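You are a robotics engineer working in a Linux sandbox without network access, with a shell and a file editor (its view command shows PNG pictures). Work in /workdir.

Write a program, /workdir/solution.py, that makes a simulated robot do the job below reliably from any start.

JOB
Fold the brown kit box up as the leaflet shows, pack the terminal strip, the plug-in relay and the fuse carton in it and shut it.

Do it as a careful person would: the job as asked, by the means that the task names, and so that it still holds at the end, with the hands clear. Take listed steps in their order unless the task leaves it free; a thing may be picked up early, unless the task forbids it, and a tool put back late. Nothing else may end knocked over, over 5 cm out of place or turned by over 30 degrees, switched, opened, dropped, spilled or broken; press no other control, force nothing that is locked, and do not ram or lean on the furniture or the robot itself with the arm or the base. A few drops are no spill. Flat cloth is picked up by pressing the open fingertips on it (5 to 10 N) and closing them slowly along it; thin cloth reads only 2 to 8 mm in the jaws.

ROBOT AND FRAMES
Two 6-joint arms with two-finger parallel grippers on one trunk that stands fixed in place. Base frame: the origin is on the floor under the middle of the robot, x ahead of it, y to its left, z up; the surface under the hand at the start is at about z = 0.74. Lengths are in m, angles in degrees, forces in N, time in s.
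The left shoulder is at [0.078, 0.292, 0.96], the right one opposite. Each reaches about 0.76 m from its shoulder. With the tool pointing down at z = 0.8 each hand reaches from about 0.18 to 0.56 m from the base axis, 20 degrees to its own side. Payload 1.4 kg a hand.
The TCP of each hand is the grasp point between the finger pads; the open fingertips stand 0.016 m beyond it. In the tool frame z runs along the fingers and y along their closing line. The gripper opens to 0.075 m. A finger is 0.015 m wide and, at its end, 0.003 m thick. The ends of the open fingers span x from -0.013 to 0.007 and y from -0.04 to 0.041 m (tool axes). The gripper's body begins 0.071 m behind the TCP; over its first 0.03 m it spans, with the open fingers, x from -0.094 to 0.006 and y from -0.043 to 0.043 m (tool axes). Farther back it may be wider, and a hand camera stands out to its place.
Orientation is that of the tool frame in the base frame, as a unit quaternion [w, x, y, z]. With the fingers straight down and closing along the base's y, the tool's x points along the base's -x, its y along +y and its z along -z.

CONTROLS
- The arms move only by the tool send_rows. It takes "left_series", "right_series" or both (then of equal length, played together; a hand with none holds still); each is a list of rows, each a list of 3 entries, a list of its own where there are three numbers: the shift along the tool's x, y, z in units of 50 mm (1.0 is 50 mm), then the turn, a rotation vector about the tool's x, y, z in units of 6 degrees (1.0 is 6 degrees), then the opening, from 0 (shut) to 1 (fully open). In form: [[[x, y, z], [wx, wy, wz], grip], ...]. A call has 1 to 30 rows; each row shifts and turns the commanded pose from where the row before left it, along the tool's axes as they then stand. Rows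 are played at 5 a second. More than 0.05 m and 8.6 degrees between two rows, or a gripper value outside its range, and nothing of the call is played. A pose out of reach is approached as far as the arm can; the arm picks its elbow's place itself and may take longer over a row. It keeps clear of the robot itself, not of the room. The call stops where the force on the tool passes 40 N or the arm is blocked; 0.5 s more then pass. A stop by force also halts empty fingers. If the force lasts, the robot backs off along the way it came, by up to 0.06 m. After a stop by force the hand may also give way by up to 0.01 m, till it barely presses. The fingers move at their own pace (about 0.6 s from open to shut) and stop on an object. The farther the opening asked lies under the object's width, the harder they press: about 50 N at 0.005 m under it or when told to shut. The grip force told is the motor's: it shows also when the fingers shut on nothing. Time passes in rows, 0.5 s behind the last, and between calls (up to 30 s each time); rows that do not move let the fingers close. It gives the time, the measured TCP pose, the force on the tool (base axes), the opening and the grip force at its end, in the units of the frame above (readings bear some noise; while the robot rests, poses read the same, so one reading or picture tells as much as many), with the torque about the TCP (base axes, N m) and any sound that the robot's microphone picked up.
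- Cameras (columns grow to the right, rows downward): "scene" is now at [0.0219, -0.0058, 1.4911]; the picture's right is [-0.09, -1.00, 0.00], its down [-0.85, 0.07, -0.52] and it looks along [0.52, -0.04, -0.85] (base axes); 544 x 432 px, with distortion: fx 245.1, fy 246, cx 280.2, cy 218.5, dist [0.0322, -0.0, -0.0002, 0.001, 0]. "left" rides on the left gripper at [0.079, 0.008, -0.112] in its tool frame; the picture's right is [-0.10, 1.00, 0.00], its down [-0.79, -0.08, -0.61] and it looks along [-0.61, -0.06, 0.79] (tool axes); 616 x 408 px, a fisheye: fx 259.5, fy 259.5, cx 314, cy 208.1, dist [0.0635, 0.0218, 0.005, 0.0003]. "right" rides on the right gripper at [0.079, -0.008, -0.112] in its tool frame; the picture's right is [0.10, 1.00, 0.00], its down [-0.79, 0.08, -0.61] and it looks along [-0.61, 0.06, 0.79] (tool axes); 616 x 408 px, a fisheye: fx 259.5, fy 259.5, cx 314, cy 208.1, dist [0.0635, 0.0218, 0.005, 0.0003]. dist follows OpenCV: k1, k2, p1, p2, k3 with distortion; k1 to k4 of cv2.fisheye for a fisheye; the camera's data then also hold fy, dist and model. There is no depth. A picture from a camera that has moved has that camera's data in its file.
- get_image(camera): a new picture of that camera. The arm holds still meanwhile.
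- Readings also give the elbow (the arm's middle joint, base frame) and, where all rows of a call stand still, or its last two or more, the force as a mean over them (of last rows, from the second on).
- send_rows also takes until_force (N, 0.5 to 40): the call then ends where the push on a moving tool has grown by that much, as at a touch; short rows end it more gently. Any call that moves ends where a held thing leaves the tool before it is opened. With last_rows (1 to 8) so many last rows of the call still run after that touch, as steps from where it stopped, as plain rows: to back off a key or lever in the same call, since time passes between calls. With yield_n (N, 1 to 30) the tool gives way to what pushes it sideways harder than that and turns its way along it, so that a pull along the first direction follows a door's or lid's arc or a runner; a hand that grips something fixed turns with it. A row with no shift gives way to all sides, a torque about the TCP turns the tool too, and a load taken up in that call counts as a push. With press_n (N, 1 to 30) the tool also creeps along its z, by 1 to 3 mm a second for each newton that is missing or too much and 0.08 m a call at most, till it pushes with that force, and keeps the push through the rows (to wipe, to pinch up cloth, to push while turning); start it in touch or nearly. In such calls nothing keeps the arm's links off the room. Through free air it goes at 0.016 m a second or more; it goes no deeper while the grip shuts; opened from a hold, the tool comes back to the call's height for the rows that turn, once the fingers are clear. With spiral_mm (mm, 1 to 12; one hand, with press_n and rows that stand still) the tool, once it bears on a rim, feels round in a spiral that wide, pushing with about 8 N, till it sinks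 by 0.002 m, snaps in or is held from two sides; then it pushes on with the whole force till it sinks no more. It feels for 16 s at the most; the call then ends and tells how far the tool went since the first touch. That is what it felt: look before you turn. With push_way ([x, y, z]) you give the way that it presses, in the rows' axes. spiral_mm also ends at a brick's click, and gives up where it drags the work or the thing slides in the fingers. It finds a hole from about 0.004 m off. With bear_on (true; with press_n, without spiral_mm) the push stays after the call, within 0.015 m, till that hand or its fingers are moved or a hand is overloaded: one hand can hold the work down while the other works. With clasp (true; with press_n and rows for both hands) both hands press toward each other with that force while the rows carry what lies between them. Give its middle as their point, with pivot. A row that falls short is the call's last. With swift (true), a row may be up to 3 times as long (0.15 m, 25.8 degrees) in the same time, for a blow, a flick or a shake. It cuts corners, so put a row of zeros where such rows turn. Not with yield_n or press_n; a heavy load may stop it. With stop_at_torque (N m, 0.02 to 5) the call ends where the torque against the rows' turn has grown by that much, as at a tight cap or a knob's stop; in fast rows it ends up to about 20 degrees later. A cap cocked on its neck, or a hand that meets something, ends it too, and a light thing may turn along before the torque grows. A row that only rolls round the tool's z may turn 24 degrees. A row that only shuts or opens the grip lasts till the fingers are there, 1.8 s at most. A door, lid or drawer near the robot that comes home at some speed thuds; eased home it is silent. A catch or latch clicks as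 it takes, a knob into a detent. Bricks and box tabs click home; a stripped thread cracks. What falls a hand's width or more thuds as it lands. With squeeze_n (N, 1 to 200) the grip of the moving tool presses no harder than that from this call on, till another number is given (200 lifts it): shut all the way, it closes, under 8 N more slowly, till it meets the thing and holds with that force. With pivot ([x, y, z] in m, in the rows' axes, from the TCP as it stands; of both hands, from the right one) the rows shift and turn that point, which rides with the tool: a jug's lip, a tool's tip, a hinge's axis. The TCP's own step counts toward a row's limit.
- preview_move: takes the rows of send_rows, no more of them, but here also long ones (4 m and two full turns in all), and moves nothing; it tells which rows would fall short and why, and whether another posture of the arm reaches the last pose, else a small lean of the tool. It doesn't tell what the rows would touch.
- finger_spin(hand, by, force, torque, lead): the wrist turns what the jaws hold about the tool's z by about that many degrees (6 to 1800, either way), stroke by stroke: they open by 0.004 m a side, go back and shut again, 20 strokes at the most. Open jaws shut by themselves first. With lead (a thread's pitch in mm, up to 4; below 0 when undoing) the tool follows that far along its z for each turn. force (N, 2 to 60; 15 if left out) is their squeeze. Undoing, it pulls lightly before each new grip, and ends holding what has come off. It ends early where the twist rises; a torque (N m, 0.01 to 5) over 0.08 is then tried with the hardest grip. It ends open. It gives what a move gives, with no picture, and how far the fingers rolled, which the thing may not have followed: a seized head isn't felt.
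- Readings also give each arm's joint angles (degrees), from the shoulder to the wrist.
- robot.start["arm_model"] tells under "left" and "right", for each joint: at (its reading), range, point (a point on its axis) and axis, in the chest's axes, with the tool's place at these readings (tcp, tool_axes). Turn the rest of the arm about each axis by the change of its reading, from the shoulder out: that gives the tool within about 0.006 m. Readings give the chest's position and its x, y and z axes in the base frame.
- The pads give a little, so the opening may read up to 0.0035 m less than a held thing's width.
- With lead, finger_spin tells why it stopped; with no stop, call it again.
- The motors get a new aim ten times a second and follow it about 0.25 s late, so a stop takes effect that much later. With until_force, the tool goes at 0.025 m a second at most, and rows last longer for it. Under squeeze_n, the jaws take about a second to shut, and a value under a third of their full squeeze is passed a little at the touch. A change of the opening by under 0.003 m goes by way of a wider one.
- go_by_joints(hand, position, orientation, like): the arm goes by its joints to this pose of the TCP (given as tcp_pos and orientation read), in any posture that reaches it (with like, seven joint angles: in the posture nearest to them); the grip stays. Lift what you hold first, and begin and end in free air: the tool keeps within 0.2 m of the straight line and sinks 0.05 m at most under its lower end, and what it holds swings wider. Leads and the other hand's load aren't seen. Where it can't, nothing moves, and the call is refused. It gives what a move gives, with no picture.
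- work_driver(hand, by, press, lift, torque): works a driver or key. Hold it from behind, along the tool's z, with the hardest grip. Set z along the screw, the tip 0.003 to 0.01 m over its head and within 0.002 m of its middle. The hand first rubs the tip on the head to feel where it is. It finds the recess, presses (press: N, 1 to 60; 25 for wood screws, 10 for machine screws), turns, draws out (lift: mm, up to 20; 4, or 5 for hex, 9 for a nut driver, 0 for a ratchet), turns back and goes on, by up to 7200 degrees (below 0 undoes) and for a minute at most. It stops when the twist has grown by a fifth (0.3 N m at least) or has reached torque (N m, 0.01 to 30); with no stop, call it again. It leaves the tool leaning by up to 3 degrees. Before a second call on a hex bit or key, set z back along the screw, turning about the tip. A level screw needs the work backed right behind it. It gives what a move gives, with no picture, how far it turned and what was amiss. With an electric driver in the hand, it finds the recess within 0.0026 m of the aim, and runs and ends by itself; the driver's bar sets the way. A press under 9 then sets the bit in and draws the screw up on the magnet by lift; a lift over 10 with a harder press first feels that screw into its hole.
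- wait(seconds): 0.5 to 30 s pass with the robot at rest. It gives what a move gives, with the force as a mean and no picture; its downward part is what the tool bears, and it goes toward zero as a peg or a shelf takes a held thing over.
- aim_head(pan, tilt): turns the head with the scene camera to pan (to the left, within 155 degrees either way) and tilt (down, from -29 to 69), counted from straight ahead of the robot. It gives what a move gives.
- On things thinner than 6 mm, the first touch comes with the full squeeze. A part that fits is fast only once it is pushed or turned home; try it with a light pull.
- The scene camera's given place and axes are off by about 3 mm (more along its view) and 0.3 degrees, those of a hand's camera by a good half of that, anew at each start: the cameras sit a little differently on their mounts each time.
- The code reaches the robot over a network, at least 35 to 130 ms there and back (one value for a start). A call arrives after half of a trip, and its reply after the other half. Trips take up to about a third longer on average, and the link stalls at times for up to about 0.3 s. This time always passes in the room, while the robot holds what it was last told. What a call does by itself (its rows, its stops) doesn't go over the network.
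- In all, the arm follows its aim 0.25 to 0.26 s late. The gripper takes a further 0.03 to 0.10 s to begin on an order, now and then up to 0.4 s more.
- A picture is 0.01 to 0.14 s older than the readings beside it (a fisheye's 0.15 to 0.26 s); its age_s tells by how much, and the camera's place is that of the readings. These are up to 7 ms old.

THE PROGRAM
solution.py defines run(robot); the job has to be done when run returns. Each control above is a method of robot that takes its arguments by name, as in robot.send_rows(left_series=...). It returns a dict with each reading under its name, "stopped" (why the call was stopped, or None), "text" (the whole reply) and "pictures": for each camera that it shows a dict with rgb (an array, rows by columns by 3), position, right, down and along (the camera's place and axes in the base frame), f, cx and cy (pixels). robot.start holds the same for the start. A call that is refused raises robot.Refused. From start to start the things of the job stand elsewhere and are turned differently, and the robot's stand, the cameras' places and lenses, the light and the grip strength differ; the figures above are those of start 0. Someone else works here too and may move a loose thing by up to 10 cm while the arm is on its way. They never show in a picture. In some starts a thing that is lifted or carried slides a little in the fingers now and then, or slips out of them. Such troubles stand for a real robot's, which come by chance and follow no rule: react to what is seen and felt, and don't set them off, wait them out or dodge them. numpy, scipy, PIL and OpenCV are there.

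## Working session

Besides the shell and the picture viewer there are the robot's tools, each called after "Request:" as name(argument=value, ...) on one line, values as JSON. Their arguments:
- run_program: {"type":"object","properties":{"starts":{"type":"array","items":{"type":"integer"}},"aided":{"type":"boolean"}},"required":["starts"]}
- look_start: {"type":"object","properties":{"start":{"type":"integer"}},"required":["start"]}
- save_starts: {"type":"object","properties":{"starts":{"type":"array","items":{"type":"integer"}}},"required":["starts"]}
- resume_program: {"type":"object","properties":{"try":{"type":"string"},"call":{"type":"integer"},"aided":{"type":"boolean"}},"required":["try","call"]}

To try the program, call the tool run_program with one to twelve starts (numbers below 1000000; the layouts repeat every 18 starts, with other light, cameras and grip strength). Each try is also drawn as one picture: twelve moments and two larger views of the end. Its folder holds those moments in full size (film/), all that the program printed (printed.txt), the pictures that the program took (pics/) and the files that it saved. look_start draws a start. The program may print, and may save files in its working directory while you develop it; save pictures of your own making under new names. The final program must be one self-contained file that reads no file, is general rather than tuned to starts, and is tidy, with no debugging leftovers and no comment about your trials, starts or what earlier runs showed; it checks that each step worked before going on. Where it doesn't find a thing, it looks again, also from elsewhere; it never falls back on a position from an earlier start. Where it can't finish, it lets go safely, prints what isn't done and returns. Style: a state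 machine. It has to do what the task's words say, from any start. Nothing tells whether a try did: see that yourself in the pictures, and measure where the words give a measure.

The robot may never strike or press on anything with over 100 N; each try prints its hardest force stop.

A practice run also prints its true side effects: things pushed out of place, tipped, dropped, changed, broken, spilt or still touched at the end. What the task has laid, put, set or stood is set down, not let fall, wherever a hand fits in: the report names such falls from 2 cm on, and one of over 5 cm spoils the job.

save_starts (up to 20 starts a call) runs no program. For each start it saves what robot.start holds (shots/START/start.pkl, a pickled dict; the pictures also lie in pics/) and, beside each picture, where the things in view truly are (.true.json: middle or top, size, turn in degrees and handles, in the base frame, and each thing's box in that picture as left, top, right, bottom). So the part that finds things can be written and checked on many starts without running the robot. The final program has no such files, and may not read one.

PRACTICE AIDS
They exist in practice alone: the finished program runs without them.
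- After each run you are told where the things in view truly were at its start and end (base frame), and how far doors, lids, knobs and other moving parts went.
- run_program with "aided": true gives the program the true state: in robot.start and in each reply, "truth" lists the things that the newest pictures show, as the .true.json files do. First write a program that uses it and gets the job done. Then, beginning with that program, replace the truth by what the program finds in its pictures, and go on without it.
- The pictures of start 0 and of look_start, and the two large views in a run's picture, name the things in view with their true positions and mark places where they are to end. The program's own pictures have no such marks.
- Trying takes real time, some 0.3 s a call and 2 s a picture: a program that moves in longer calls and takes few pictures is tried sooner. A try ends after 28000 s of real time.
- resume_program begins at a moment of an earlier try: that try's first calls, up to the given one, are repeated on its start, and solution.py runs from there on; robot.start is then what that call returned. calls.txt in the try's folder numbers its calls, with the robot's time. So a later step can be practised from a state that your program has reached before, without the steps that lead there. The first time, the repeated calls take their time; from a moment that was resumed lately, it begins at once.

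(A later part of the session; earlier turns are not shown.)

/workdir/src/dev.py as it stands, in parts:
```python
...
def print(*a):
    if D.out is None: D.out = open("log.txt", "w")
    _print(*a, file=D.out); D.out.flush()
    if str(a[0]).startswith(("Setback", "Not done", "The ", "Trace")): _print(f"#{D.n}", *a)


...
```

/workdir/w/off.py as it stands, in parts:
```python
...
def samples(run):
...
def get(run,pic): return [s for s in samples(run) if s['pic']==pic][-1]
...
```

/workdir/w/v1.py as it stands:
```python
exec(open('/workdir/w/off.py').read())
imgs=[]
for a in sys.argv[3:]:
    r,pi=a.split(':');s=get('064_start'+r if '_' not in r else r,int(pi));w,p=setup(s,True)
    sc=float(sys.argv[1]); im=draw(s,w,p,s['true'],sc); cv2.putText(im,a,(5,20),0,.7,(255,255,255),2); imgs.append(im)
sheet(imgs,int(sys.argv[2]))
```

View /workdir/w/m.png

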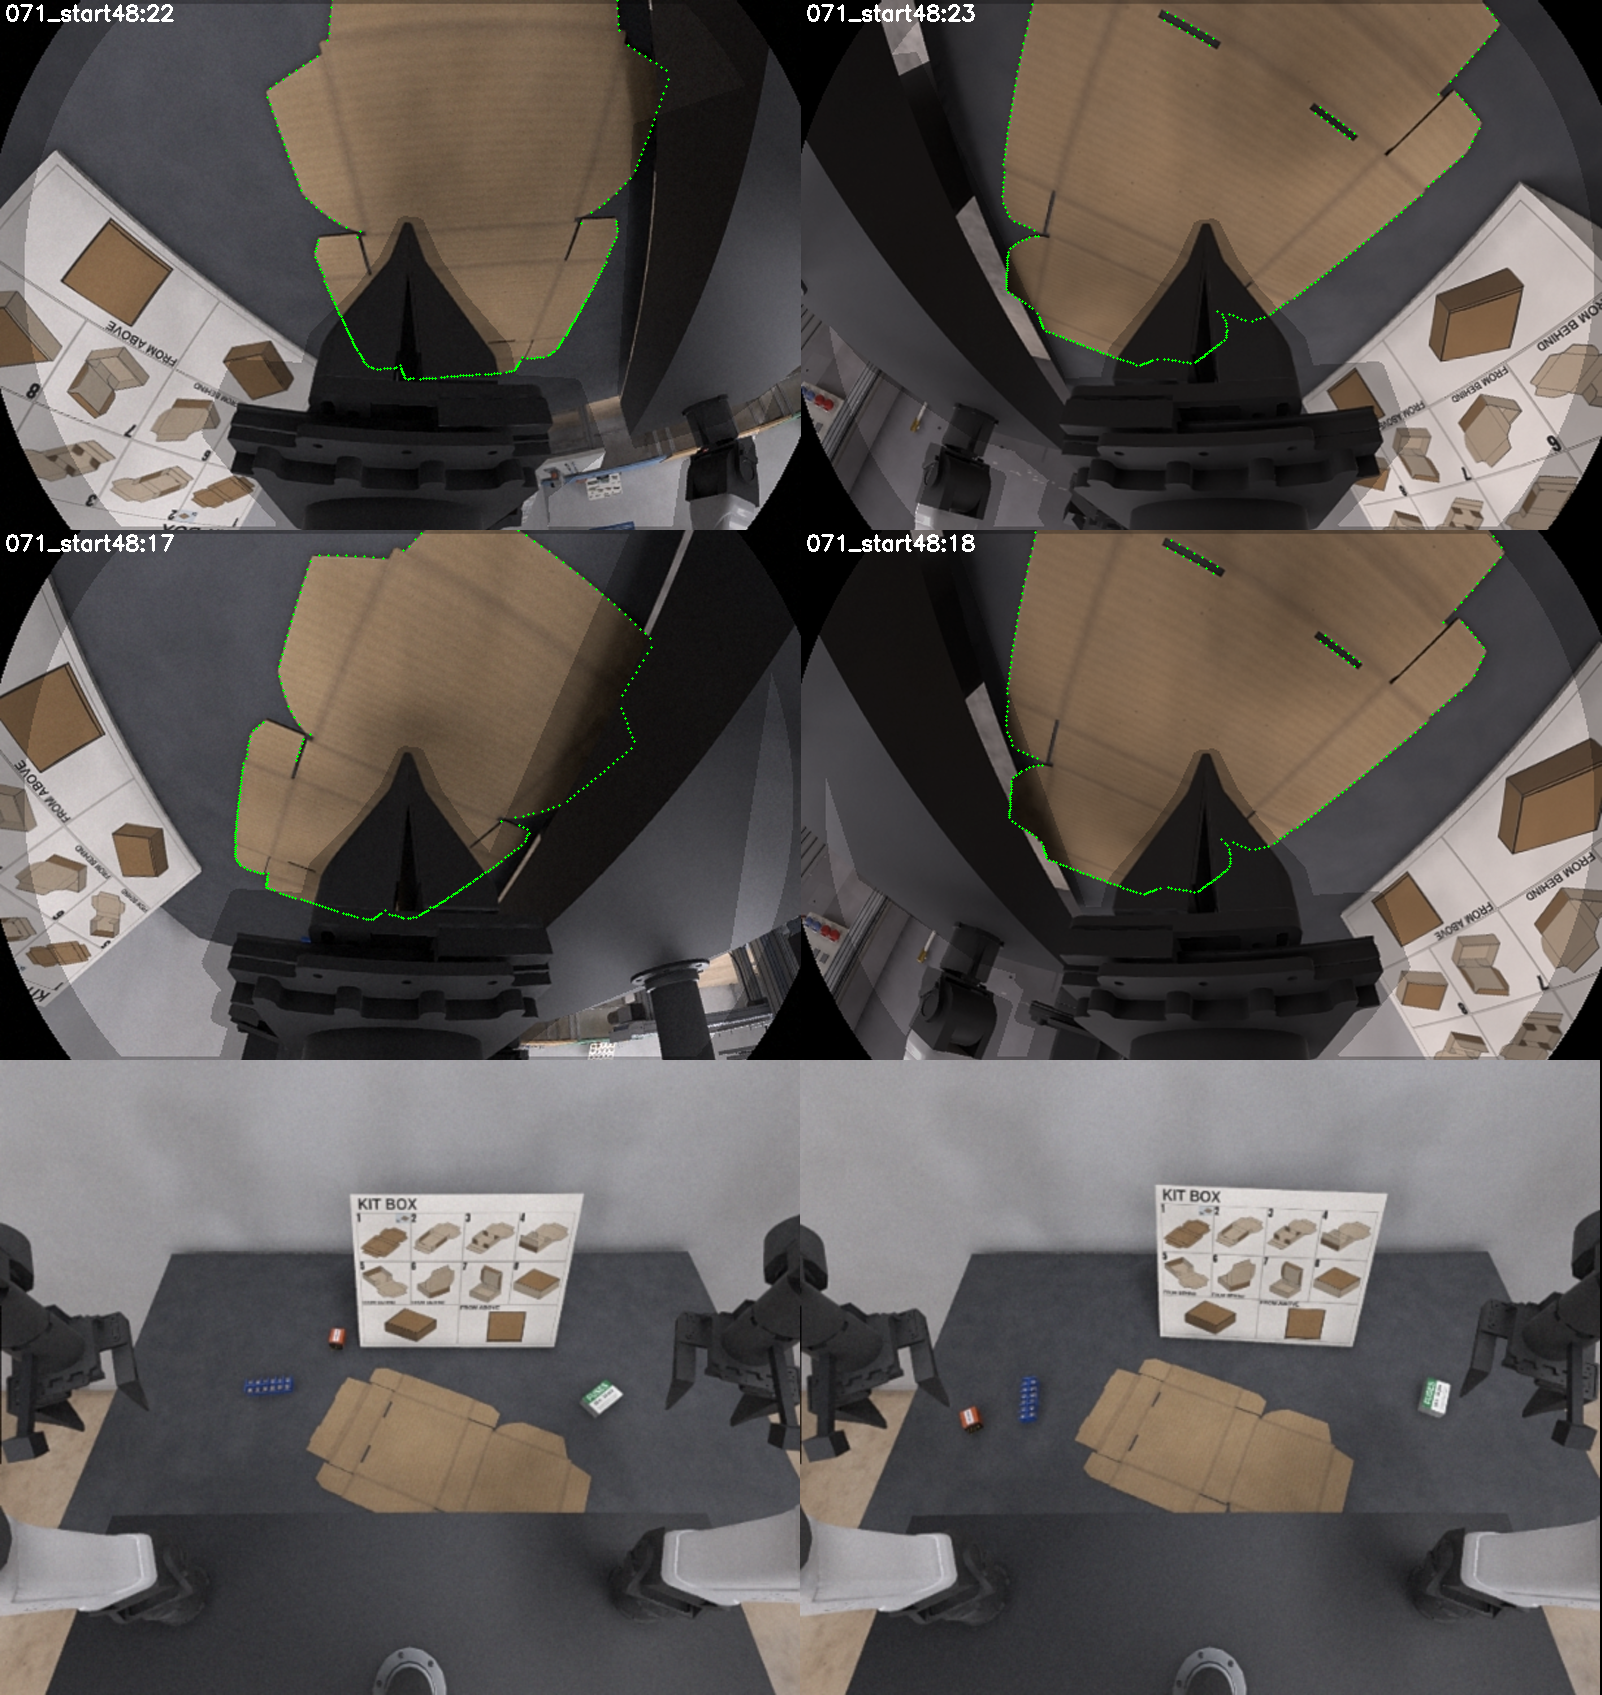

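```bash
cd /workdir && cat > w/z1.py <<'E'
import pickle,sys,glob,numpy as np
np.set_printoptions(suppress=True, linewidth=250, precision=1)
for d in sorted(glob.glob('/workdir/runs/07[01]*')):
    C=pickle.load(open(d+'/calls.pkl','rb'));out={'left':{},'right':{}};last=None
    for c in C:
        for h in out:
            r=c[h]
            if last is None or c['stop'] or not r['load'][:3].any() or last[h]['load'][:3].any() and not(c['where'][0]=='shift'): continue
            tip=np.r_[r['load'][3:],1];off=(r['tool']@tip-r['aim']@tip)[2];z=(r['aim']@tip)[2]-740
            w=c['where'][0]
            if w=='__init__': w='hold' if z<10 else 'wall'
            if w in('prise','hold','wall','shift','stroke'): out[h].setdefault(w,[]).append(off)
        last=c
    for h in out: print(d[-11:],h[0],*[f"{k} {np.round(v[:7]).astype(int)}" for k,v in sorted(out[h].items())])
E
python3 w/z1.py
```

```text
070_start18 l hold [-3] prise [0 2 1 0 0 0] shift [1 1 1 1 1 1 1] stroke [-2] wall [1 1]
070_start18 r hold [-5 -5 -5] prise [-1  0 -1 -2 -2] shift [-1  1  1 -1 -1 -1  0] stroke [-2]
070_start19 l hold [-4] prise [-2 -2 -1 -2 -2 -1 -2] shift [ 0  0  0 -2 -1 -1 -2] stroke [-4] wall [-2 -2]
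070_start19 r hold [-4 -4 -4] prise [ 1  1  1  0 -1] shift [0 0 0 0 0 1 1] stroke [-3]
070_start21 l hold [-4] prise [-1 -1  0 -2 -1 -2 -1] shift [ 0  1 -1  0  0  0 -1] stroke [-2 -3] wall [-1 -1]
070_start21 r hold [-7 -6 -6] prise [-1 -1 -1 -1  0 -2 -2] shift [-1 -7 -2 -4  1 -4  1] stroke [-3]
070_start22 l hold [-4 -5 -5] prise [-1  0  0  0  0  0 -2] shift [ 0  0 -1  0  0 -1 -1] stroke [-3]
070_start22 r hold [-4] prise [-1 -2 -1 -1 -1 -1 -2] shift [-2 -4 -3 -3 -2 -2 -1] stroke [-4] wall [-1 -2]
070_start24 l hold [-5] prise [-4 -4 -2 -3 -3] shift [-3 -2 -3 -3 -3 -3 -3] stroke [-5] wall [-2 -3]
070_start24 r hold [-2 -2 -3] prise [2 2 2 2 1] shift [2 0 1 1 1 1 1] stroke [-1]
070_start26 l hold [-4] prise [-2 -1 -1 -1  0 -1] shift [-1  0  0 -1 -1  1  1] stroke [-3] wall [1 0]
070_start26 r hold [-4 -5 -5] prise [-2 -1  0 -1 -2 -2 -1] shift [-1 -1 -1 -1 -1 -1  0] stroke [-3]
070_start29 l hold [-7] prise [-5 -5 -4 -3 -4 -3 -3] shift [-3 -2 -3 -4 -2 -2 -2] stroke [-5 -5] wall [-4 -4]
070_start29 r hold [-8 -6 -7 -2 -7] prise [-3 -2 -2 -2 -2 -4] shift [-3 -2 -1 -2 -3 -3 -2] stroke [-4]
070_start30 l hold [-6] prise [-3 -3 -2 -2 -3 -3] shift [-2 -3 -2 -2 -2 -2 -2] stroke [-4] wall [-2 -2]
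070_start30 r hold [-4 -4 -4] prise [ 2  1 -1] shift [ 0 -3  0  1  1  1  1] stroke [-2]
070_start31 l hold [-3] prise [2 1 2 0 1 1] shift [1 1 1 2 0 0 1] stroke [-2] wall [0 1]
070_start31 r hold [-5 -5 -5] prise [-1 -1  0  0 -1] shift [ 0  0 -1 -1 -1 -1 -1] stroke [-3]
070_start33 l hold [-3] prise [0 1 1 1 1 1 1] shift [1 1 1 0 0 0 1] stroke [-2] wall [0 0]
070_start33 r hold [-6 -6 -5] prise [-2 -1 -2 -1 -3 -3] shift [-1  0  0 -1 -1 -2 -2] stroke [-4]
070_start34 l hold [-8] prise [-4 -6 -4 -5 -4 -5 -2] shift [-2 -6 -1 -3 -1 -3 -2] stroke [-2 -3 -3 -4] wall [-1 -2 -1 -3 -3]
070_start34 r hold [-6 -5 -5] prise [-1 -1 -2 -1 -1 -2 -2] shift [-1 -2  0  0 -1  0 -1] stroke [-3]
070_start35 l hold [-2 -3 -3] prise [ 1  0  1  0 -1 -1] shift [ 0 -3 -5  1  2  1 -1] stroke [-3]
070_start35 r hold [-6] prise [-4 -2 -3 -3 -2 -3] shift [-3  0  0 -2 -2 -1 -1] stroke [-4] wall [-2 -2]
071_start36 l hold [-2] prise [2 1 2 1] shift [2 2 2 1 1 2 2] stroke [0] wall [1 2]
071_start36 r hold [-7 -5 -6] prise [-3 -3 -3] shift [-2  0  0 -2 -1 -2 -2] stroke [-5]
071_start37 l hold [-6] prise [-5 -3 -3 -3 -3 -2 -3] shift [-2 -2 -2 -2 -1 -1] stroke [-5 -5] wall [-2 -2 -2 -2 -2 -2 -2]
071_start37 r hold [-5 -4 -4 -4] prise [ 0  0  1  0 -1 -2] shift [ 0  0 -1  0  0  0] stroke [-2]
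071_start38 l hold [-3] prise [ 0  1  1 -1  0  0  0] shift [0 1 0 0 0 0 1] stroke [-1] wall [1 0]
071_start38 r hold [-6 -5 -5] prise [-2 -2 -2 -1  0 -2] shift [-1 -1 -2 -2 -1 -1 -1] stroke [-4]
071_start40 l hold [-6 -5 -6] prise [-2 -1 -2 -2] shift [-1 -1 -2 -1 -2 -2 -2] stroke [-3]
071_start40 r hold [-3] prise [0 1 0 0] shift [ 0 -2 -1 -1  0  0 -1] stroke [-3] wall [0 0]
071_start41 l hold [-4] prise [-2 -1 -1 -1] shift [0 0 0 0 1 2 2] stroke [-2] wall [ 0 -1  0]
071_start41 r hold [-1 -2 -2] prise [1 1 2 2 0] shift [1 3 2 2 2 1 2] stroke [-1]
071_start43 l hold [-6] prise [-4 -4 -3 -4 -4] shift [-3 -4 -4 -4 -3 -3] stroke [-6] wall [-3 -5 -6 -4 -3 -6 -6]
071_start43 r hold [-2 -3 -3] prise [2 2 2 2 0 0] shift [0 0 1 0 1 0] stroke [-2]
071_start45 l hold [-3] prise [0 1 0 1 0] shift [-1 -1 -1 -1  0  0  1] stroke [-4] wall [0]
071_start45 r hold [ 0 -1 -1] prise [3 3 4 3 2] shift [3 0 3 3 3 2 2] stroke [-1]
071_start46 l hold [-3] prise [0 2 1 1 1 0] shift [2 3 0 0 0 0 0] stroke [-2] wall [-1  0]
071_start46 r hold [-7 -5 -6] prise [-1  0  0  0 -2 -2 -2] shift [-1 -3 -1 -2 -1 -1 -1] stroke [-4]
071_start48 l shift [-2 -3  1 -1  0 -1 -2]
071_start48 r shift [ 0 -4 -2 -6 -2 -7 -2]
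071_start50 l hold [-5] prise [-2 -1 -1 -1 -1 -1] shift [-1 -2 -1 -1 -2 -1 -1] stroke [-3 -3] wall [-1 -1]
071_start50 r hold [-5 -5 -4] prise [-2 -2  0  0 -1] shift [-1  0 -1 -1 -1 -1 -1] stroke [-3]
071_start52 l hold [-6] prise [-4 -2 -3 -3 -3 -2 -2] shift [-1 -4  0 -1  0  0  0] stroke [-2 -2] wall [-2 -2]
071_start52 r hold [-1 -1 -1] prise [3 3 3 3 2 1] shift [3 2 3 3 3 3 3] stroke [0]
071_start53 l hold [2 0 0] prise [5 4 3 3 3 3] shift [ 4 -1 -8  5  2  5  6] stroke [1]
071_start53 r hold [-5] prise [-3 -2 -2 -2 -3 -2] shift [-3  0  0 -1 -2 -2 -2] stroke [-3 -3] wall [-2 -2]
```

```bash
cd /workdir && cat > w/s1.py <<'E'
import pickle,sys,glob,numpy as np
for d in sorted(glob.glob('/workdir/runs/07[01]*')):
    C=pickle.load(open(d+'/calls.pkl','rb'));T={};seen=0
    for i,c in enumerate(C):
        T.update(c['true'])
        if c['where'][0]=='brace' and c['where'][1]=='scoop':
            a={k:T.get(k) for k in ('s+','s-','be+','be-','w+','w-','flap')}
            print(d[-11:],c['n'],a,[(x['true'].get('back'),x['true'].get('lid')) for x in C[i-1:i+5]]);break
E
python3 w/s1.py; python3 w/v1.py 1.3 2 071_start37:129 071_start37:132 071_start43:108 071_start43:111 071_start37:130 071_start43:109; cat src/model.py | head -70
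```

```text
070_start18 776 {'s+': 88.8, 's-': 88.8, 'be+': 94.4, 'be-': 91.9, 'w+': 94.1, 'w-': 91.2, 'flap': 52.7} [(None, 14.6), (None, 14.6), (None, 14.9), (None, 15.2), (None, 3.3), (None, 3.2)]
070_start19 756 {'s+': 88.7, 's-': 88.7, 'be+': 93.4, 'be-': 89.5, 'w+': 95.6, 'w-': 91.6, 'flap': 48.0} [(None, 14.5), (None, 14.5), (None, 16.6), (None, 16.9), (None, 5.2), (None, 5.1)]
070_start21 819 {'s+': 88.8, 's-': 88.8, 'be+': 94.1, 'be-': 93.4, 'w+': 95.0, 'w-': 90.9, 'flap': 66.3} [(None, 14.9), (None, 14.9), (None, 14.2), (None, 12.0), (None, 0.3), (None, 0.1)]
070_start22 752 {'s+': 88.8, 's-': 88.8, 'be+': 92.8, 'be-': 93.7, 'w+': 92.1, 'w-': 94.0, 'flap': 67.4} [(None, 14.4), (None, 14.3), (None, 13.2), (None, 11.1), (None, 0.2), (None, 0.1)]
070_start24 629 {'s+': 88.9, 's-': 89.0, 'be+': 93.8, 'be-': 88.8, 'w+': 95.8, 'w-': 92.4, 'flap': 61.4} [(None, 14.8), (None, 14.8), (None, 15.5), (None, 16.0), (None, 4.2), (None, 4.1)]
070_start26 747 {'s+': 88.8, 's-': 88.8, 'be+': 93.9, 'be-': 91.1, 'w+': 94.7, 'w-': 91.8, 'flap': 65.6} [(None, 14.9), (None, 14.9), (None, 12.9), (None, 13.0), (None, 0.3), (None, 0.2)]
070_start29 911 {'s+': 89.3, 's-': 88.9, 'be+': 93.5, 'be-': 91.7, 'w+': 95.5, 'w-': 91.4, 'flap': 56.3} [(None, 15.0), (None, 15.0), (90.6, 16.9), (90.6, 17.1), (43.9, 5.4), (43.9, 5.4)]
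070_start30 705 {'s+': 88.8, 's-': 88.8, 'be+': 93.7, 'be-': 87.5, 'w+': 95.6, 'w-': 90.7, 'flap': 53.1} [(None, 16.4), (None, 16.4), (None, 18.9), (None, 19.3), (None, 7.4), (None, 7.4)]
070_start31 746 {'s+': 88.8, 's-': 88.8, 'be+': 94.2, 'be-': 89.3, 'w+': 95.9, 'w-': 91.3, 'flap': 64.0} [(None, 14.5), (None, 14.5), (None, 13.1), (None, 13.1), (None, 0.3), (None, 0.0)]
070_start33 783 {'s+': 88.8, 's-': 88.8, 'be+': 93.2, 'be-': 93.0, 'w+': 95.4, 'w-': 91.3, 'flap': 64.5} [(None, 14.6), (None, 14.1), (89.0, 13.4), (90.6, 11.6), (None, 0.1), (None, -0.1)]
070_start34 1126 {'s+': 89.2, 's-': 88.8, 'be+': 93.3, 'be-': 92.7, 'w+': 94.8, 'w-': 92.0, 'flap': 63.0} [(None, 16.5), (None, 16.5), (87.2, 17.6), (88.0, 16.9), (42.4, 5.7), (41.8, 5.6)]
070_start35 819 {'s+': 88.9, 's-': 89.1, 'be+': 94.0, 'be-': 93.8, 'w+': 92.3, 'w-': 94.5, 'flap': 67.5} [(None, 17.4), (None, 17.3), (None, 18.1), (None, 16.4), (None, 5.8), (None, 5.8)]
071_start36 772 {'s+': 88.8, 's-': 89.2, 'be+': 94.2, 'be-': 91.5, 'w+': 94.9, 'w-': 91.3, 'flap': 67.2} [(None, 14.9), (None, 14.9), (None, 13.2), (None, 11.8), (None, 0.3), (None, 0.3)]
071_start37 848 {'s+': 89.7, 's-': 88.8, 'be+': 93.9, 'be-': 92.0, 'w+': 95.8, 'w-': 91.1, 'flap': 49.8} [(None, 23.5), (None, 23.7), (3.9, 28.6), (3.9, 28.4), (None, 28.4), (None, 28.4)]
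071_start38 784 {'s+': 88.9, 's-': 88.9, 'be+': 93.5, 'be-': 89.7, 'w+': 96.9, 'w-': 91.3, 'flap': 62.0} [(None, 14.7), (None, 14.7), (None, 14.4), (None, 14.6), (None, 0.3), (None, 0.1)]
071_start40 712 {'s+': 89.1, 's-': 89.7, 'be+': 93.6, 'be-': 94.0, 'w+': 92.1, 'w-': 94.7, 'flap': 55.6} [(None, 14.5), (None, 14.5), (None, 13.3), (None, 12.1), (None, 0.3), (None, 0.1)]
071_start41 760 {'s+': 88.8, 's-': 88.8, 'be+': 93.5, 'be-': 91.0, 'w+': 94.9, 'w-': 91.9, 'flap': 61.6} [(None, 14.1), (None, 14.1), (90.6, 14.6), (90.6, 14.8), (None, 0.3), (None, 0.3)]
071_start43 648 {'s+': 88.7, 's-': 88.7, 'be+': 93.6, 'be-': 92.1, 'w+': 95.2, 'w-': 92.0, 'flap': 68.0} [(None, 25.6), (None, 25.6), (4.2, None), (4.2, None), (None, 14.9), (None, 14.9)]
071_start45 740 {'s+': 88.8, 's-': 88.8, 'be+': 93.7, 'be-': 89.8, 'w+': 96.5, 'w-': 92.2, 'flap': 59.7} [(None, 14.8), (None, 14.8), (None, 15.5), (None, 15.8), (None, 4.1), (None, 3.9)]
071_start46 784 {'s+': 88.9, 's-': 88.9, 'be+': 93.9, 'be-': 92.8, 'w+': 95.2, 'w-': 90.5, 'flap': 63.1} [(None, 14.6), (None, 14.6), (90.6, 13.8), (90.6, 14.1), (None, 0.3), (None, 0.3)]
071_start50 821 {'s+': 89.7, 's-': 89.0, 'be+': 94.1, 'be-': 93.7, 'w+': 95.2, 'w-': 91.5, 'flap': 60.1} [(None, 20.1), (None, 20.1), (None, 21.7), (None, 19.4), (None, 8.1), (None, 8.1)]
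071_start52 807 {'s+': 89.9, 's-': 88.8, 'be+': 93.8, 'be-': 91.1, 'w+': 95.1, 'w-': 92.0, 'flap': 52.7} [(None, 14.8), (None, 14.8), (None, 18.1), (None, 18.4), (None, 6.8), (None, 6.6)]
071_start53 849 {'s+': 88.9, 's-': 89.2, 'be+': 87.7, 'be-': 93.3, 'w+': 93.5, 'w-': 96.8, 'flap': 55.0} [(None, 16.1), (None, 16.1), (None, 19.3), (None, 19.6), (None, 7.6), (None, 7.5)]
# ---------------------------------------------------------------- the blank

# Box frame: origin under the middle of the floor panel, u across, v toward the lid, z up.
CARD = 2.8
SIDE_U, WALL_V, EAR_V, WING_U = 91.4, 81.5, 78.2, 87.0
TOP_V, INNER_V, LID_V, FLAP_V = 129.6, 136.3, 129.7, 282.7
SIDE_EDGE, WING_EDGE, INNER_EDGE, FLAP_EDGE = 139.5, 127.1, 182.5, 321.6


def mirrored(half):
    return half + [(-u, v) for u, v in half[::-1]]


def blank_panels():
    """name: (parent, hinge point, hinge axis, outline) in the flat blank."""
    panels = {
        "floor": (None, None, None, mirrored([(SIDE_U, -WALL_V), (SIDE_U, -EAR_V), (SIDE_U, EAR_V), (SIDE_U, WALL_V)])),
        "front": ("floor", (0, -WALL_V), -X, mirrored([(92.8, -TOP_V), (92.8, -86), (SIDE_U, -WALL_V)])),
        "top": ("front", (0, -TOP_V), -X, mirrored([(88.7, -INNER_V), (88.7, -TOP_V)])),
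        "inner": ("top", (0, -INNER_V), -X, mirrored([(33.5, -INNER_EDGE), (35.5, -185.4), (67.5, -185.4), (69.5, -INNER_EDGE),
                                                      (85.8, -INNER_EDGE), (88.7, -INNER_V)])),
        "back": ("floor", (0, WALL_V), X, mirrored([(SIDE_U, WALL_V), (SIDE_U, LID_V)])),
        "lid": ("back", (0, LID_V), X, mirrored([(WING_U, LID_V), (WING_U, 135), (WING_U, 276), (WING_U, FLAP_V)])),
        "flap": ("lid", (0, FLAP_V), X, mirrored([(82.3, FLAP_V), (70.8, FLAP_EDGE)])),
    }
    for s in (1, -1):
        parts = {
            "side": ("floor", (SIDE_U, 0), -s * Y, [(SIDE_U, -EAR_V), (SIDE_EDGE, -EAR_V), (SIDE_EDGE, EAR_V), (SIDE_U, EAR_V)]),
            "front ear": (("side", s), (0, -EAR_V), -X, [(94.8, -138.2), (127.4, -138.2), (137.7, -118.2), (137.7, -EAR_V), (94.8, -EAR_V)]),
            "back ear": (("side", s), (0, EAR_V), X, [(94.8, EAR_V), (137.7, EAR_V), (137.7, 113.2), (127.4, 133.2), (94.8, 133.2)]),
            "wing": ("lid", (WING_U, 0), -s * Y, [(WING_U, 135), (95, 137.3), (104.3, 143.3), (115.5, 157.3), (WING_EDGE, 179),
                                                  (WING_EDGE, 260), (WING_U, 276)]),
        }
        for name, (parent, (u, v), axis, outline) in parts.items():
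            panels[name, s] = (parent, (s * u, v), axis, [(s * a, b) for a, b in outline[::s]])
    return panels


PANELS = blank_panels()
CREASES = [name for name in PANELS if name != "floor"]
SLOTS = [[(s * u, v) for u, v in [(33, -77.4), (33, -72.8), (69, -72.8), (69, -77.4)][::s]] for s in (1, -1)]


def carries(crease, name):
    return name is not None and (name == crease or carries(crease, PANELS[name][0]))


CARRIES = {crease: np.array([carries(crease, name) for name in PANELS]) for crease in CREASES}


def riding(creases):
    """Which panels ride on any of the creases."""
    return np.any([np.zeros(len(PANELS), bool)] + [CARRIES[crease] for crease in creases], 0)


def panel_frames(angles):
    """For each panel, the map from the flat blank to the box frame."""
    frames = {"floor": np.eye(4)}
    for name in CREASES:
        parent, (u, v), axis, _ = PANELS[name]
        frames[name] = frames[parent] @ about(np.array([u, v, CARD / 2]), axis, angles.get(name, 0.0))
    return frames


def edge_samples(spacing=5.0):
    """Points along all panel edges: panel index, place in the flat blank, direction along the edge."""
    index, places, tangents = [], [], []
    for i, name in enumerate(PANELS):
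        for outline in [PANELS[name][3]] + (SLOTS if name == "floor" else []):
            for a, b in zip(np.array(outline, float), np.roll(outline, -1, 0)):
```

View /workdir/w/m.png

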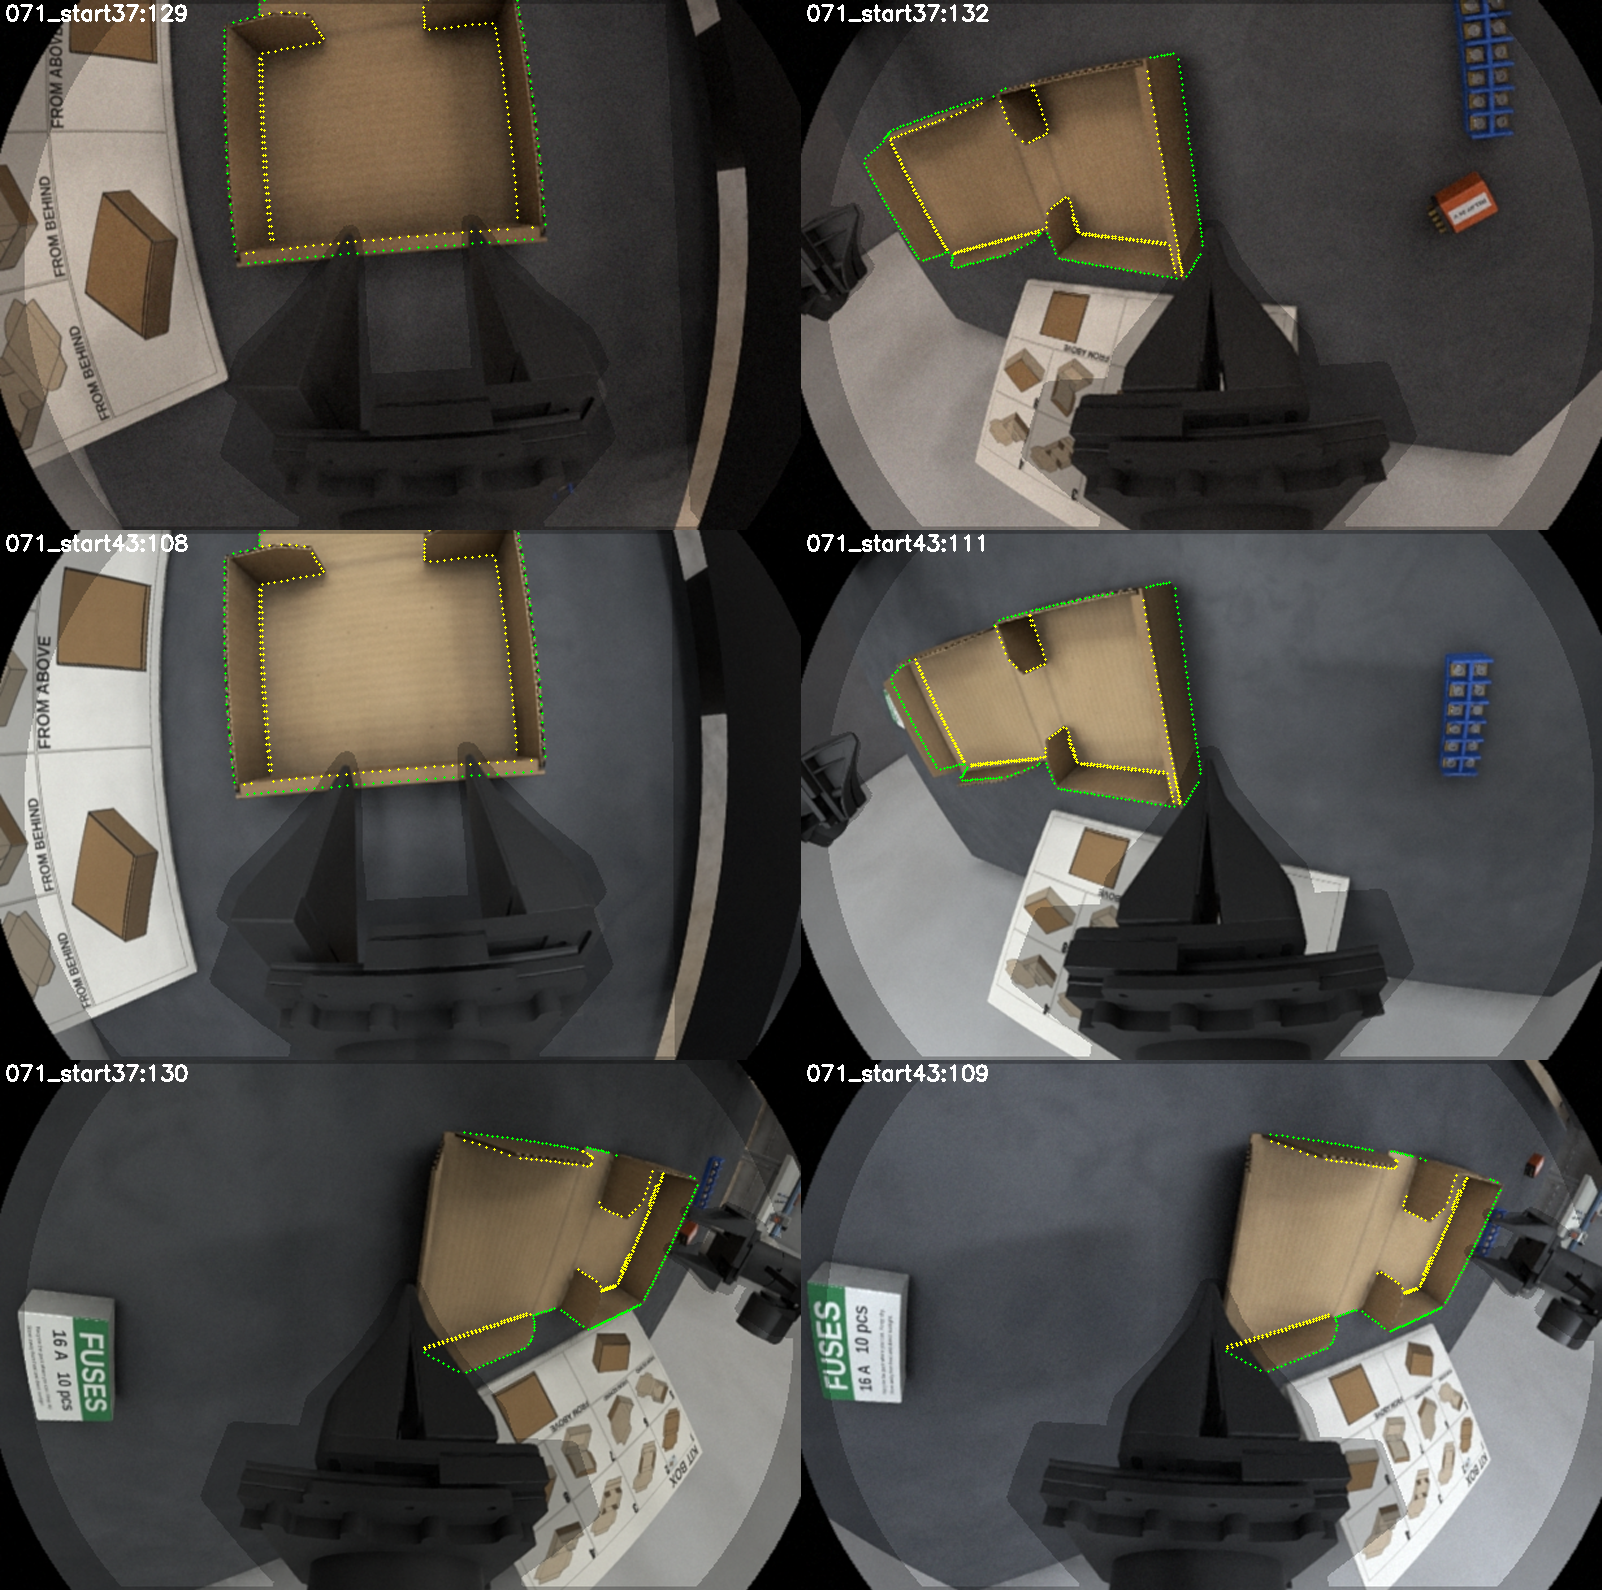

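```bash
cd /workdir && ls -t w | head -40 | tr '\n' ' '; grep -l -i "scoop" w/*.py ex/*.py old/*/*.py | tr '\n' ' '; echo; for f in $(ls -d old/*/ ); do echo $f; done; python3 - <<'E'
import pickle,glob,numpy as np
for d in sorted(glob.glob('/workdir/runs/07[01]*')):
    C=pickle.load(open(d+'/calls.pkl','rb'));S=pickle.load(open(d+'/samples.pkl','rb'))
    for i,c in enumerate(C):
        if c['where'][0]=='brace' and c['where'][1]=='scoop':
            s=[s for s in S if s['n']<c['n']][-1];T={t['name']:t for t in s['truth']}
            h='right' if c['near']>0 else 'left'
            names=['front','top','inner','back','lid','flap']
            B=np.linalg.inv(c['box']);f=lambda x:np.round((B@x[h]['tool']@[0,0,16,1]-B@x[h]['aim']@[0,0,16,1])[1:3],1)
            print(d[-11:],'est flap',round(s['after'][39+5],1),'true',T.get('brown kit box lid flap',{}).get('now'),'mid',C[i-1]['true'].get('lid'),C[i-1]['true'].get('flap'),f(C[i-2]),f(C[i-1]),'top',C[i+1]['true'].get('lid'),C[i+1]['true'].get('flap'),f(C[i+1]),'box',[x['tbox'] and x['tbox']['centre'][1] for x in C[i-3:i+3]]);break
E
```

```text
m.png s1.py z1.py ed5.py g1.py g1.txt dry.py ed4.py g2.py ed3.py var.py ed2.py ed1.py bias.py pri.py grip.py roll.py seq.py v8.py calls.py o2.txt o1.txt v7.py v6.py o2.pkl o1.pkl v5.py v4.py v3.py v2.py zoom.py off.py v1.py d1.txt d2.txt sub.py pr.sh it4.py it3.py it2.py w/dry.py w/ed2.py w/ed3.py w/s1.py ex/cur.py ex/lib2.py old/src_064/close.py old/src_068/close.py old/src_068/dev.py old/src_070/close.py old/src_070/dev.py old/src_071/close.py old/src_071/dev.py 
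old/src6/
old/src_064/
old/src_068/
old/src_070/
old/src_071/
070_start18 est flap 48.1 true 46.5 mid 14.6 52.7 [ 0.6 -0.3] [1.  2.5] top 14.9 53.2 [-4.4  8.7] box [0.06, 0.06, 0.06, 0.06, 0.06, 0.06]
070_start19 est flap 48.8 true 46.9 mid 14.5 48.0 [0.3 0.5] [2.8 3.7] top 16.6 48.0 [-0.7  5.7] box [0.054, 0.054, 0.055, 0.055, 0.055, 0.054]
070_start21 est flap 52.5 true 51.9 mid 14.9 66.3 [0.4 0.1] [2.6 0.3] top 14.2 71.9 [-4.5 10.1] box [0.048, 0.048, 0.048, 0.048, 0.048, 0.048]
070_start22 est flap 54.8 true 54.2 mid 14.4 67.5 [-0.  -0.4] [ 2.  -1.2] top 13.2 76.4 [-3.   5.5] box [-0.051, -0.051, -0.051, -0.051, -0.051, -0.051]
070_start24 est flap 54.8 true 53.3 mid 14.8 61.4 [-0.3 -0. ] [ 1.4 -0.4] top 15.5 62.1 [-3.5  6.4] box [0.055, 0.055, 0.055, 0.055, 0.055, 0.055]
070_start26 est flap 52.5 true 53.7 mid 14.9 65.6 [-0.  -0.2] [1.1 1. ] top 12.9 65.9 [-3.3  7.6] box [0.041, 0.041, 0.042, 0.042, 0.041, 0.041]
070_start29 est flap 54.8 true 53.6 mid 15.0 56.3 [0.8 0.1] [0.8 3.4] top 16.9 56.3 [-2.4  3.5] box [0.07, 0.07, 0.071, 0.071, 0.071, 0.071]
070_start30 est flap 54.0 true 53.0 mid 16.4 53.1 [-0.  -0.1] [1.2 1.8] top 18.9 53.1 [-1.7  3.6] box [0.062, 0.062, 0.063, 0.063, 0.063, 0.063]
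070_start31 est flap 56.2 true 54.0 mid 14.5 64.0 [-0.1  0.3] [0.4 0.2] top 13.1 66.9 [-3.7  8. ] box [0.057, 0.057, 0.057, 0.057, 0.057, 0.057]
070_start33 est flap 52.5 true 54.1 mid 14.6 64.6 [-0.1  0.2] [1.3 1.7] top 13.4 70.3 [-4.5  7.5] box [0.059, 0.059, 0.059, 0.059, 0.059, 0.059]
070_start34 est flap 51.0 true 50.9 mid 16.5 63.0 [0.1 0.6] [-1.  4.] top 17.6 63.3 [-3.9  8.2] box [0.04, 0.04, 0.04, 0.04, 0.04, 0.04]
070_start35 est flap 52.5 true 53.3 mid 17.4 67.5 [ 0.4 -0.1] [2.3 1.9] top 18.1 65.2 [-3.1  4.7] box [-0.028, -0.028, -0.028, -0.028, -0.028, -0.028]
071_start36 est flap 56.2 true 53.9 mid 14.9 67.2 [ 0.2 -0.5] [2.1 0.4] top 13.2 68.4 [-3.5  7.9] box [0.058, 0.058, 0.058, 0.058, 0.058, 0.058]
071_start37 est flap 51.0 true 49.6 mid 23.5 49.8 [0.1 0.5] [2.1 1.8] top 28.6 None [ 0.1 -0.9] box [0.053, 0.053, 0.054, 0.054, 0.053, 0.053]
071_start38 est flap 54.0 true 53.1 mid 14.7 62.0 [0.2 0.7] [0.9 1.9] top 14.4 61.3 [-4.7  8. ] box [0.057, 0.057, 0.057, 0.057, 0.057, 0.057]
071_start40 est flap 48.2 true 45.9 mid 14.5 55.8 [0.3 0.1] [1.8 0.3] top 13.3 59.8 [-3.6  8.3] box [-0.051, -0.051, -0.051, -0.051, -0.051, -0.051]
071_start41 est flap 54.9 true 52.9 mid 14.1 61.6 [-0.2 -0.1] [0.3 0.7] top 14.6 64.0 [-4.9  9.9] box [0.042, 0.042, 0.042, 0.042, 0.042, 0.042]
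071_start43 est flap 55.5 true 54.3 mid 25.6 68.0 [0.6 0. ] [1.4 0.1] top None None [0.3 0.8] box [0.049, 0.049, 0.049, 0.049, 0.049, 0.049]
071_start45 est flap 54.0 true 52.4 mid 14.8 59.7 [0.4 0.7] [0.2 1.6] top 15.5 59.8 [-2.5  6.8] box [0.046, 0.046, 0.046, 0.046, 0.046, 0.046]
071_start46 est flap 57.0 true 54.2 mid 14.6 63.1 [ 0.4 -0.7] [2.3 0.2] top 13.8 61.9 [-1.   7.3] box [0.067, 0.067, 0.068, 0.068, 0.068, 0.068]
071_start50 est flap 53.2 true 51.7 mid 20.1 60.1 [ 0.1 -1.1] [2.3 2.8] top 21.7 58.0 [-3.3  5. ] box [0.047, 0.047, 0.048, 0.048, 0.048, 0.048]
071_start52 est flap 52.5 true 50.4 mid 14.8 52.7 [0.1 0.2] [-0.7  0.7] top 18.1 52.8 [-4.5  6.2] box [0.037, 0.037, 0.037, 0.037, 0.037, 0.037]
071_start53 est flap 52.5 true 54.6 mid 16.1 55.0 [-0.1  0.2] [2.2 2.4] top 19.3 55.0 [-2.8  2.8] box [-0.029, -0.029, -0.029, -0.029, -0.029, -0.029]
```

```bash
cd /workdir && sed -n '/def scoop/,/def swing_over/p' old/src_068/close.py; sed -n '/def scoop/,/def swing_over/p' old/src_064/close.py; for r in $(ls -d runs/06[4-9]*); do grep -h -A8 "scoop" $r/log.txt 2>/dev/null | grep gauge | head -3 | sed "s|^|$r |" | cut -c1-170; done; python3 w/calls.py 071_start37 872 930 | grep -E " r \[" | grep -E "scoop<back|wait" | cut -c1-150
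```

```text
    def scoop(self):
        """Scoop up the lid by its flap and swing it over, till the back wall stands against its ears."""
        bench, hand, flap = self.bench, self.aft, self.world.angle("flap")
        hold = FrontHold(bench)

        def key(pitch, out=0.0):
            point = lid_point(0.57 * pitch, 0.43 * pitch, 153, out, flap, 14 + pitch / 30 if pitch else 12)
            return self.touch(25, point, pitch + flap, 56 - pitch / 10, 0.7 * min(pitch / 40, 1) * heading(pitch + 105))

        bench.go(hand, bench.key((25, 345, 70), 30 * V, A))
        bench.look(hand)
        bench.go(hand, bench.key((25, 316, 9), 56 * V, A))
        self.rig.settle(hand)
        bench.go(hand, key(0, 2), *map(key, range(4, 53, 8)), pace=12)
        hold.brace(0.5)
        bench.go(hand, *map(key, range(60, 111, 10)), pace=14)
        self.rig.wait(15)
        bench.go(hand, *map(key, range(100, 49, -10)), key(44, 14), self.on_lid(34, 14, 215, out=50), pace=25)
        hold.leave()

    def back_wall(self):
        for _ in attempts(4, "the back wall does not come up"):
            if self.world.angle("back") > 25:
                break
            self.bench.take_station(CLAMP_X)
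            with self.bench.checked(self.fore, LID_LOOKOUT, sweep("back", 0, 70, 2)):
                self.scoop()

    def swing_over(self):
runs/068_start20   #848 p124 gauge l 0.91 box 406,54,179 err [-4.4 -1.3 -0.5] top 83(-3) inner 96(+2)
runs/068_start23   #2997 p473 gauge l 0.81 box 416,45,176 err [-6.8 18.   2.9] back 40(+6)!! lid 8(-8)!!
runs/068_start28   #1828 p306 gauge l 0.84 box 417,77,-178 err [  2.6 -12.6  -2.3] back 42(-1)
runs/068_start30   #793 p125 gauge l 0.85 box 432,61,-178 err [-9.3 -8.7 -1.8] lid 27(-27)!!
runs/068_start30   #825 p130 gauge l 0.86 box 439,60,-179 err [-8.5 -7.7 -0.9]
runs/068_start32   #1102 p160 gauge l 0.86 box 404,50,178 err [ 3.5 -0.9 -1.6] back 43(-1)
#873 scoop<back_wa r [25,299,92] off[-0,1,2] g0/37 F[2,-1,1] front=90 top=81 inner=98 lid=28 flap=49 s+=90 be+=94 w+=96 s-=89 be-=92 w-=91  
#875 scoop<back_wa r [29,143,197] off[4,-1,1] g0/36 F[0,2,-1] lid=62  
#877 scoop<back_wa r [29,-24,161] off[4,-0,-4] g0/37 F[3,2,-1] back=4 lid=28  
#878 wait<scoop l [20,-76,50] off[-0,-4,-2] g50/0 F[2,1,12] r [29,-25,161] off[4,-1,-4] g0/37 F[2,1,0]   
#879 scoop<back_wa r [26,264,200] off[1,1,1] g0/37 F[4,-2,-1]   
#896 scoop<back_wa r [27,344,101] off[2,-1,1] g0/36 F[1,-1,1]   
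#901 scoop<back_wa r [27,298,90] off[2,-0,1] g0/37 F[2,-2,1]   
#903 scoop<back_wa r [25,145,198] off[0,-1,3] g0/37 F[3,0,-0] lid=60  
#905 scoop<back_wa r [26,-23,164] off[1,-2,-4] g0/37 F[3,3,-1] lid=29  
#906 wait<scoop l [20,-74,50] off[0,-1,-2] g50/0 F[-1,1,11] r [26,-24,164] off[1,-3,-3] g0/37 F[1,1,-0]   
#907 scoop<back_wa r [23,266,194] off[-2,0,-3] g0/36 F[3,-2,-0]   
#922 scoop<back_wa r [25,344,100] off[0,-1,-4] g0/37 F[1,-0,1]   
#927 scoop<back_wa r [23,293,97] off[-2,-0,-0] g0/36 F[3,-2,0]   
#929 scoop<back_wa r [27,127,196] off[2,1,-0] g0/37 F[0,2,-1] lid=66  
```

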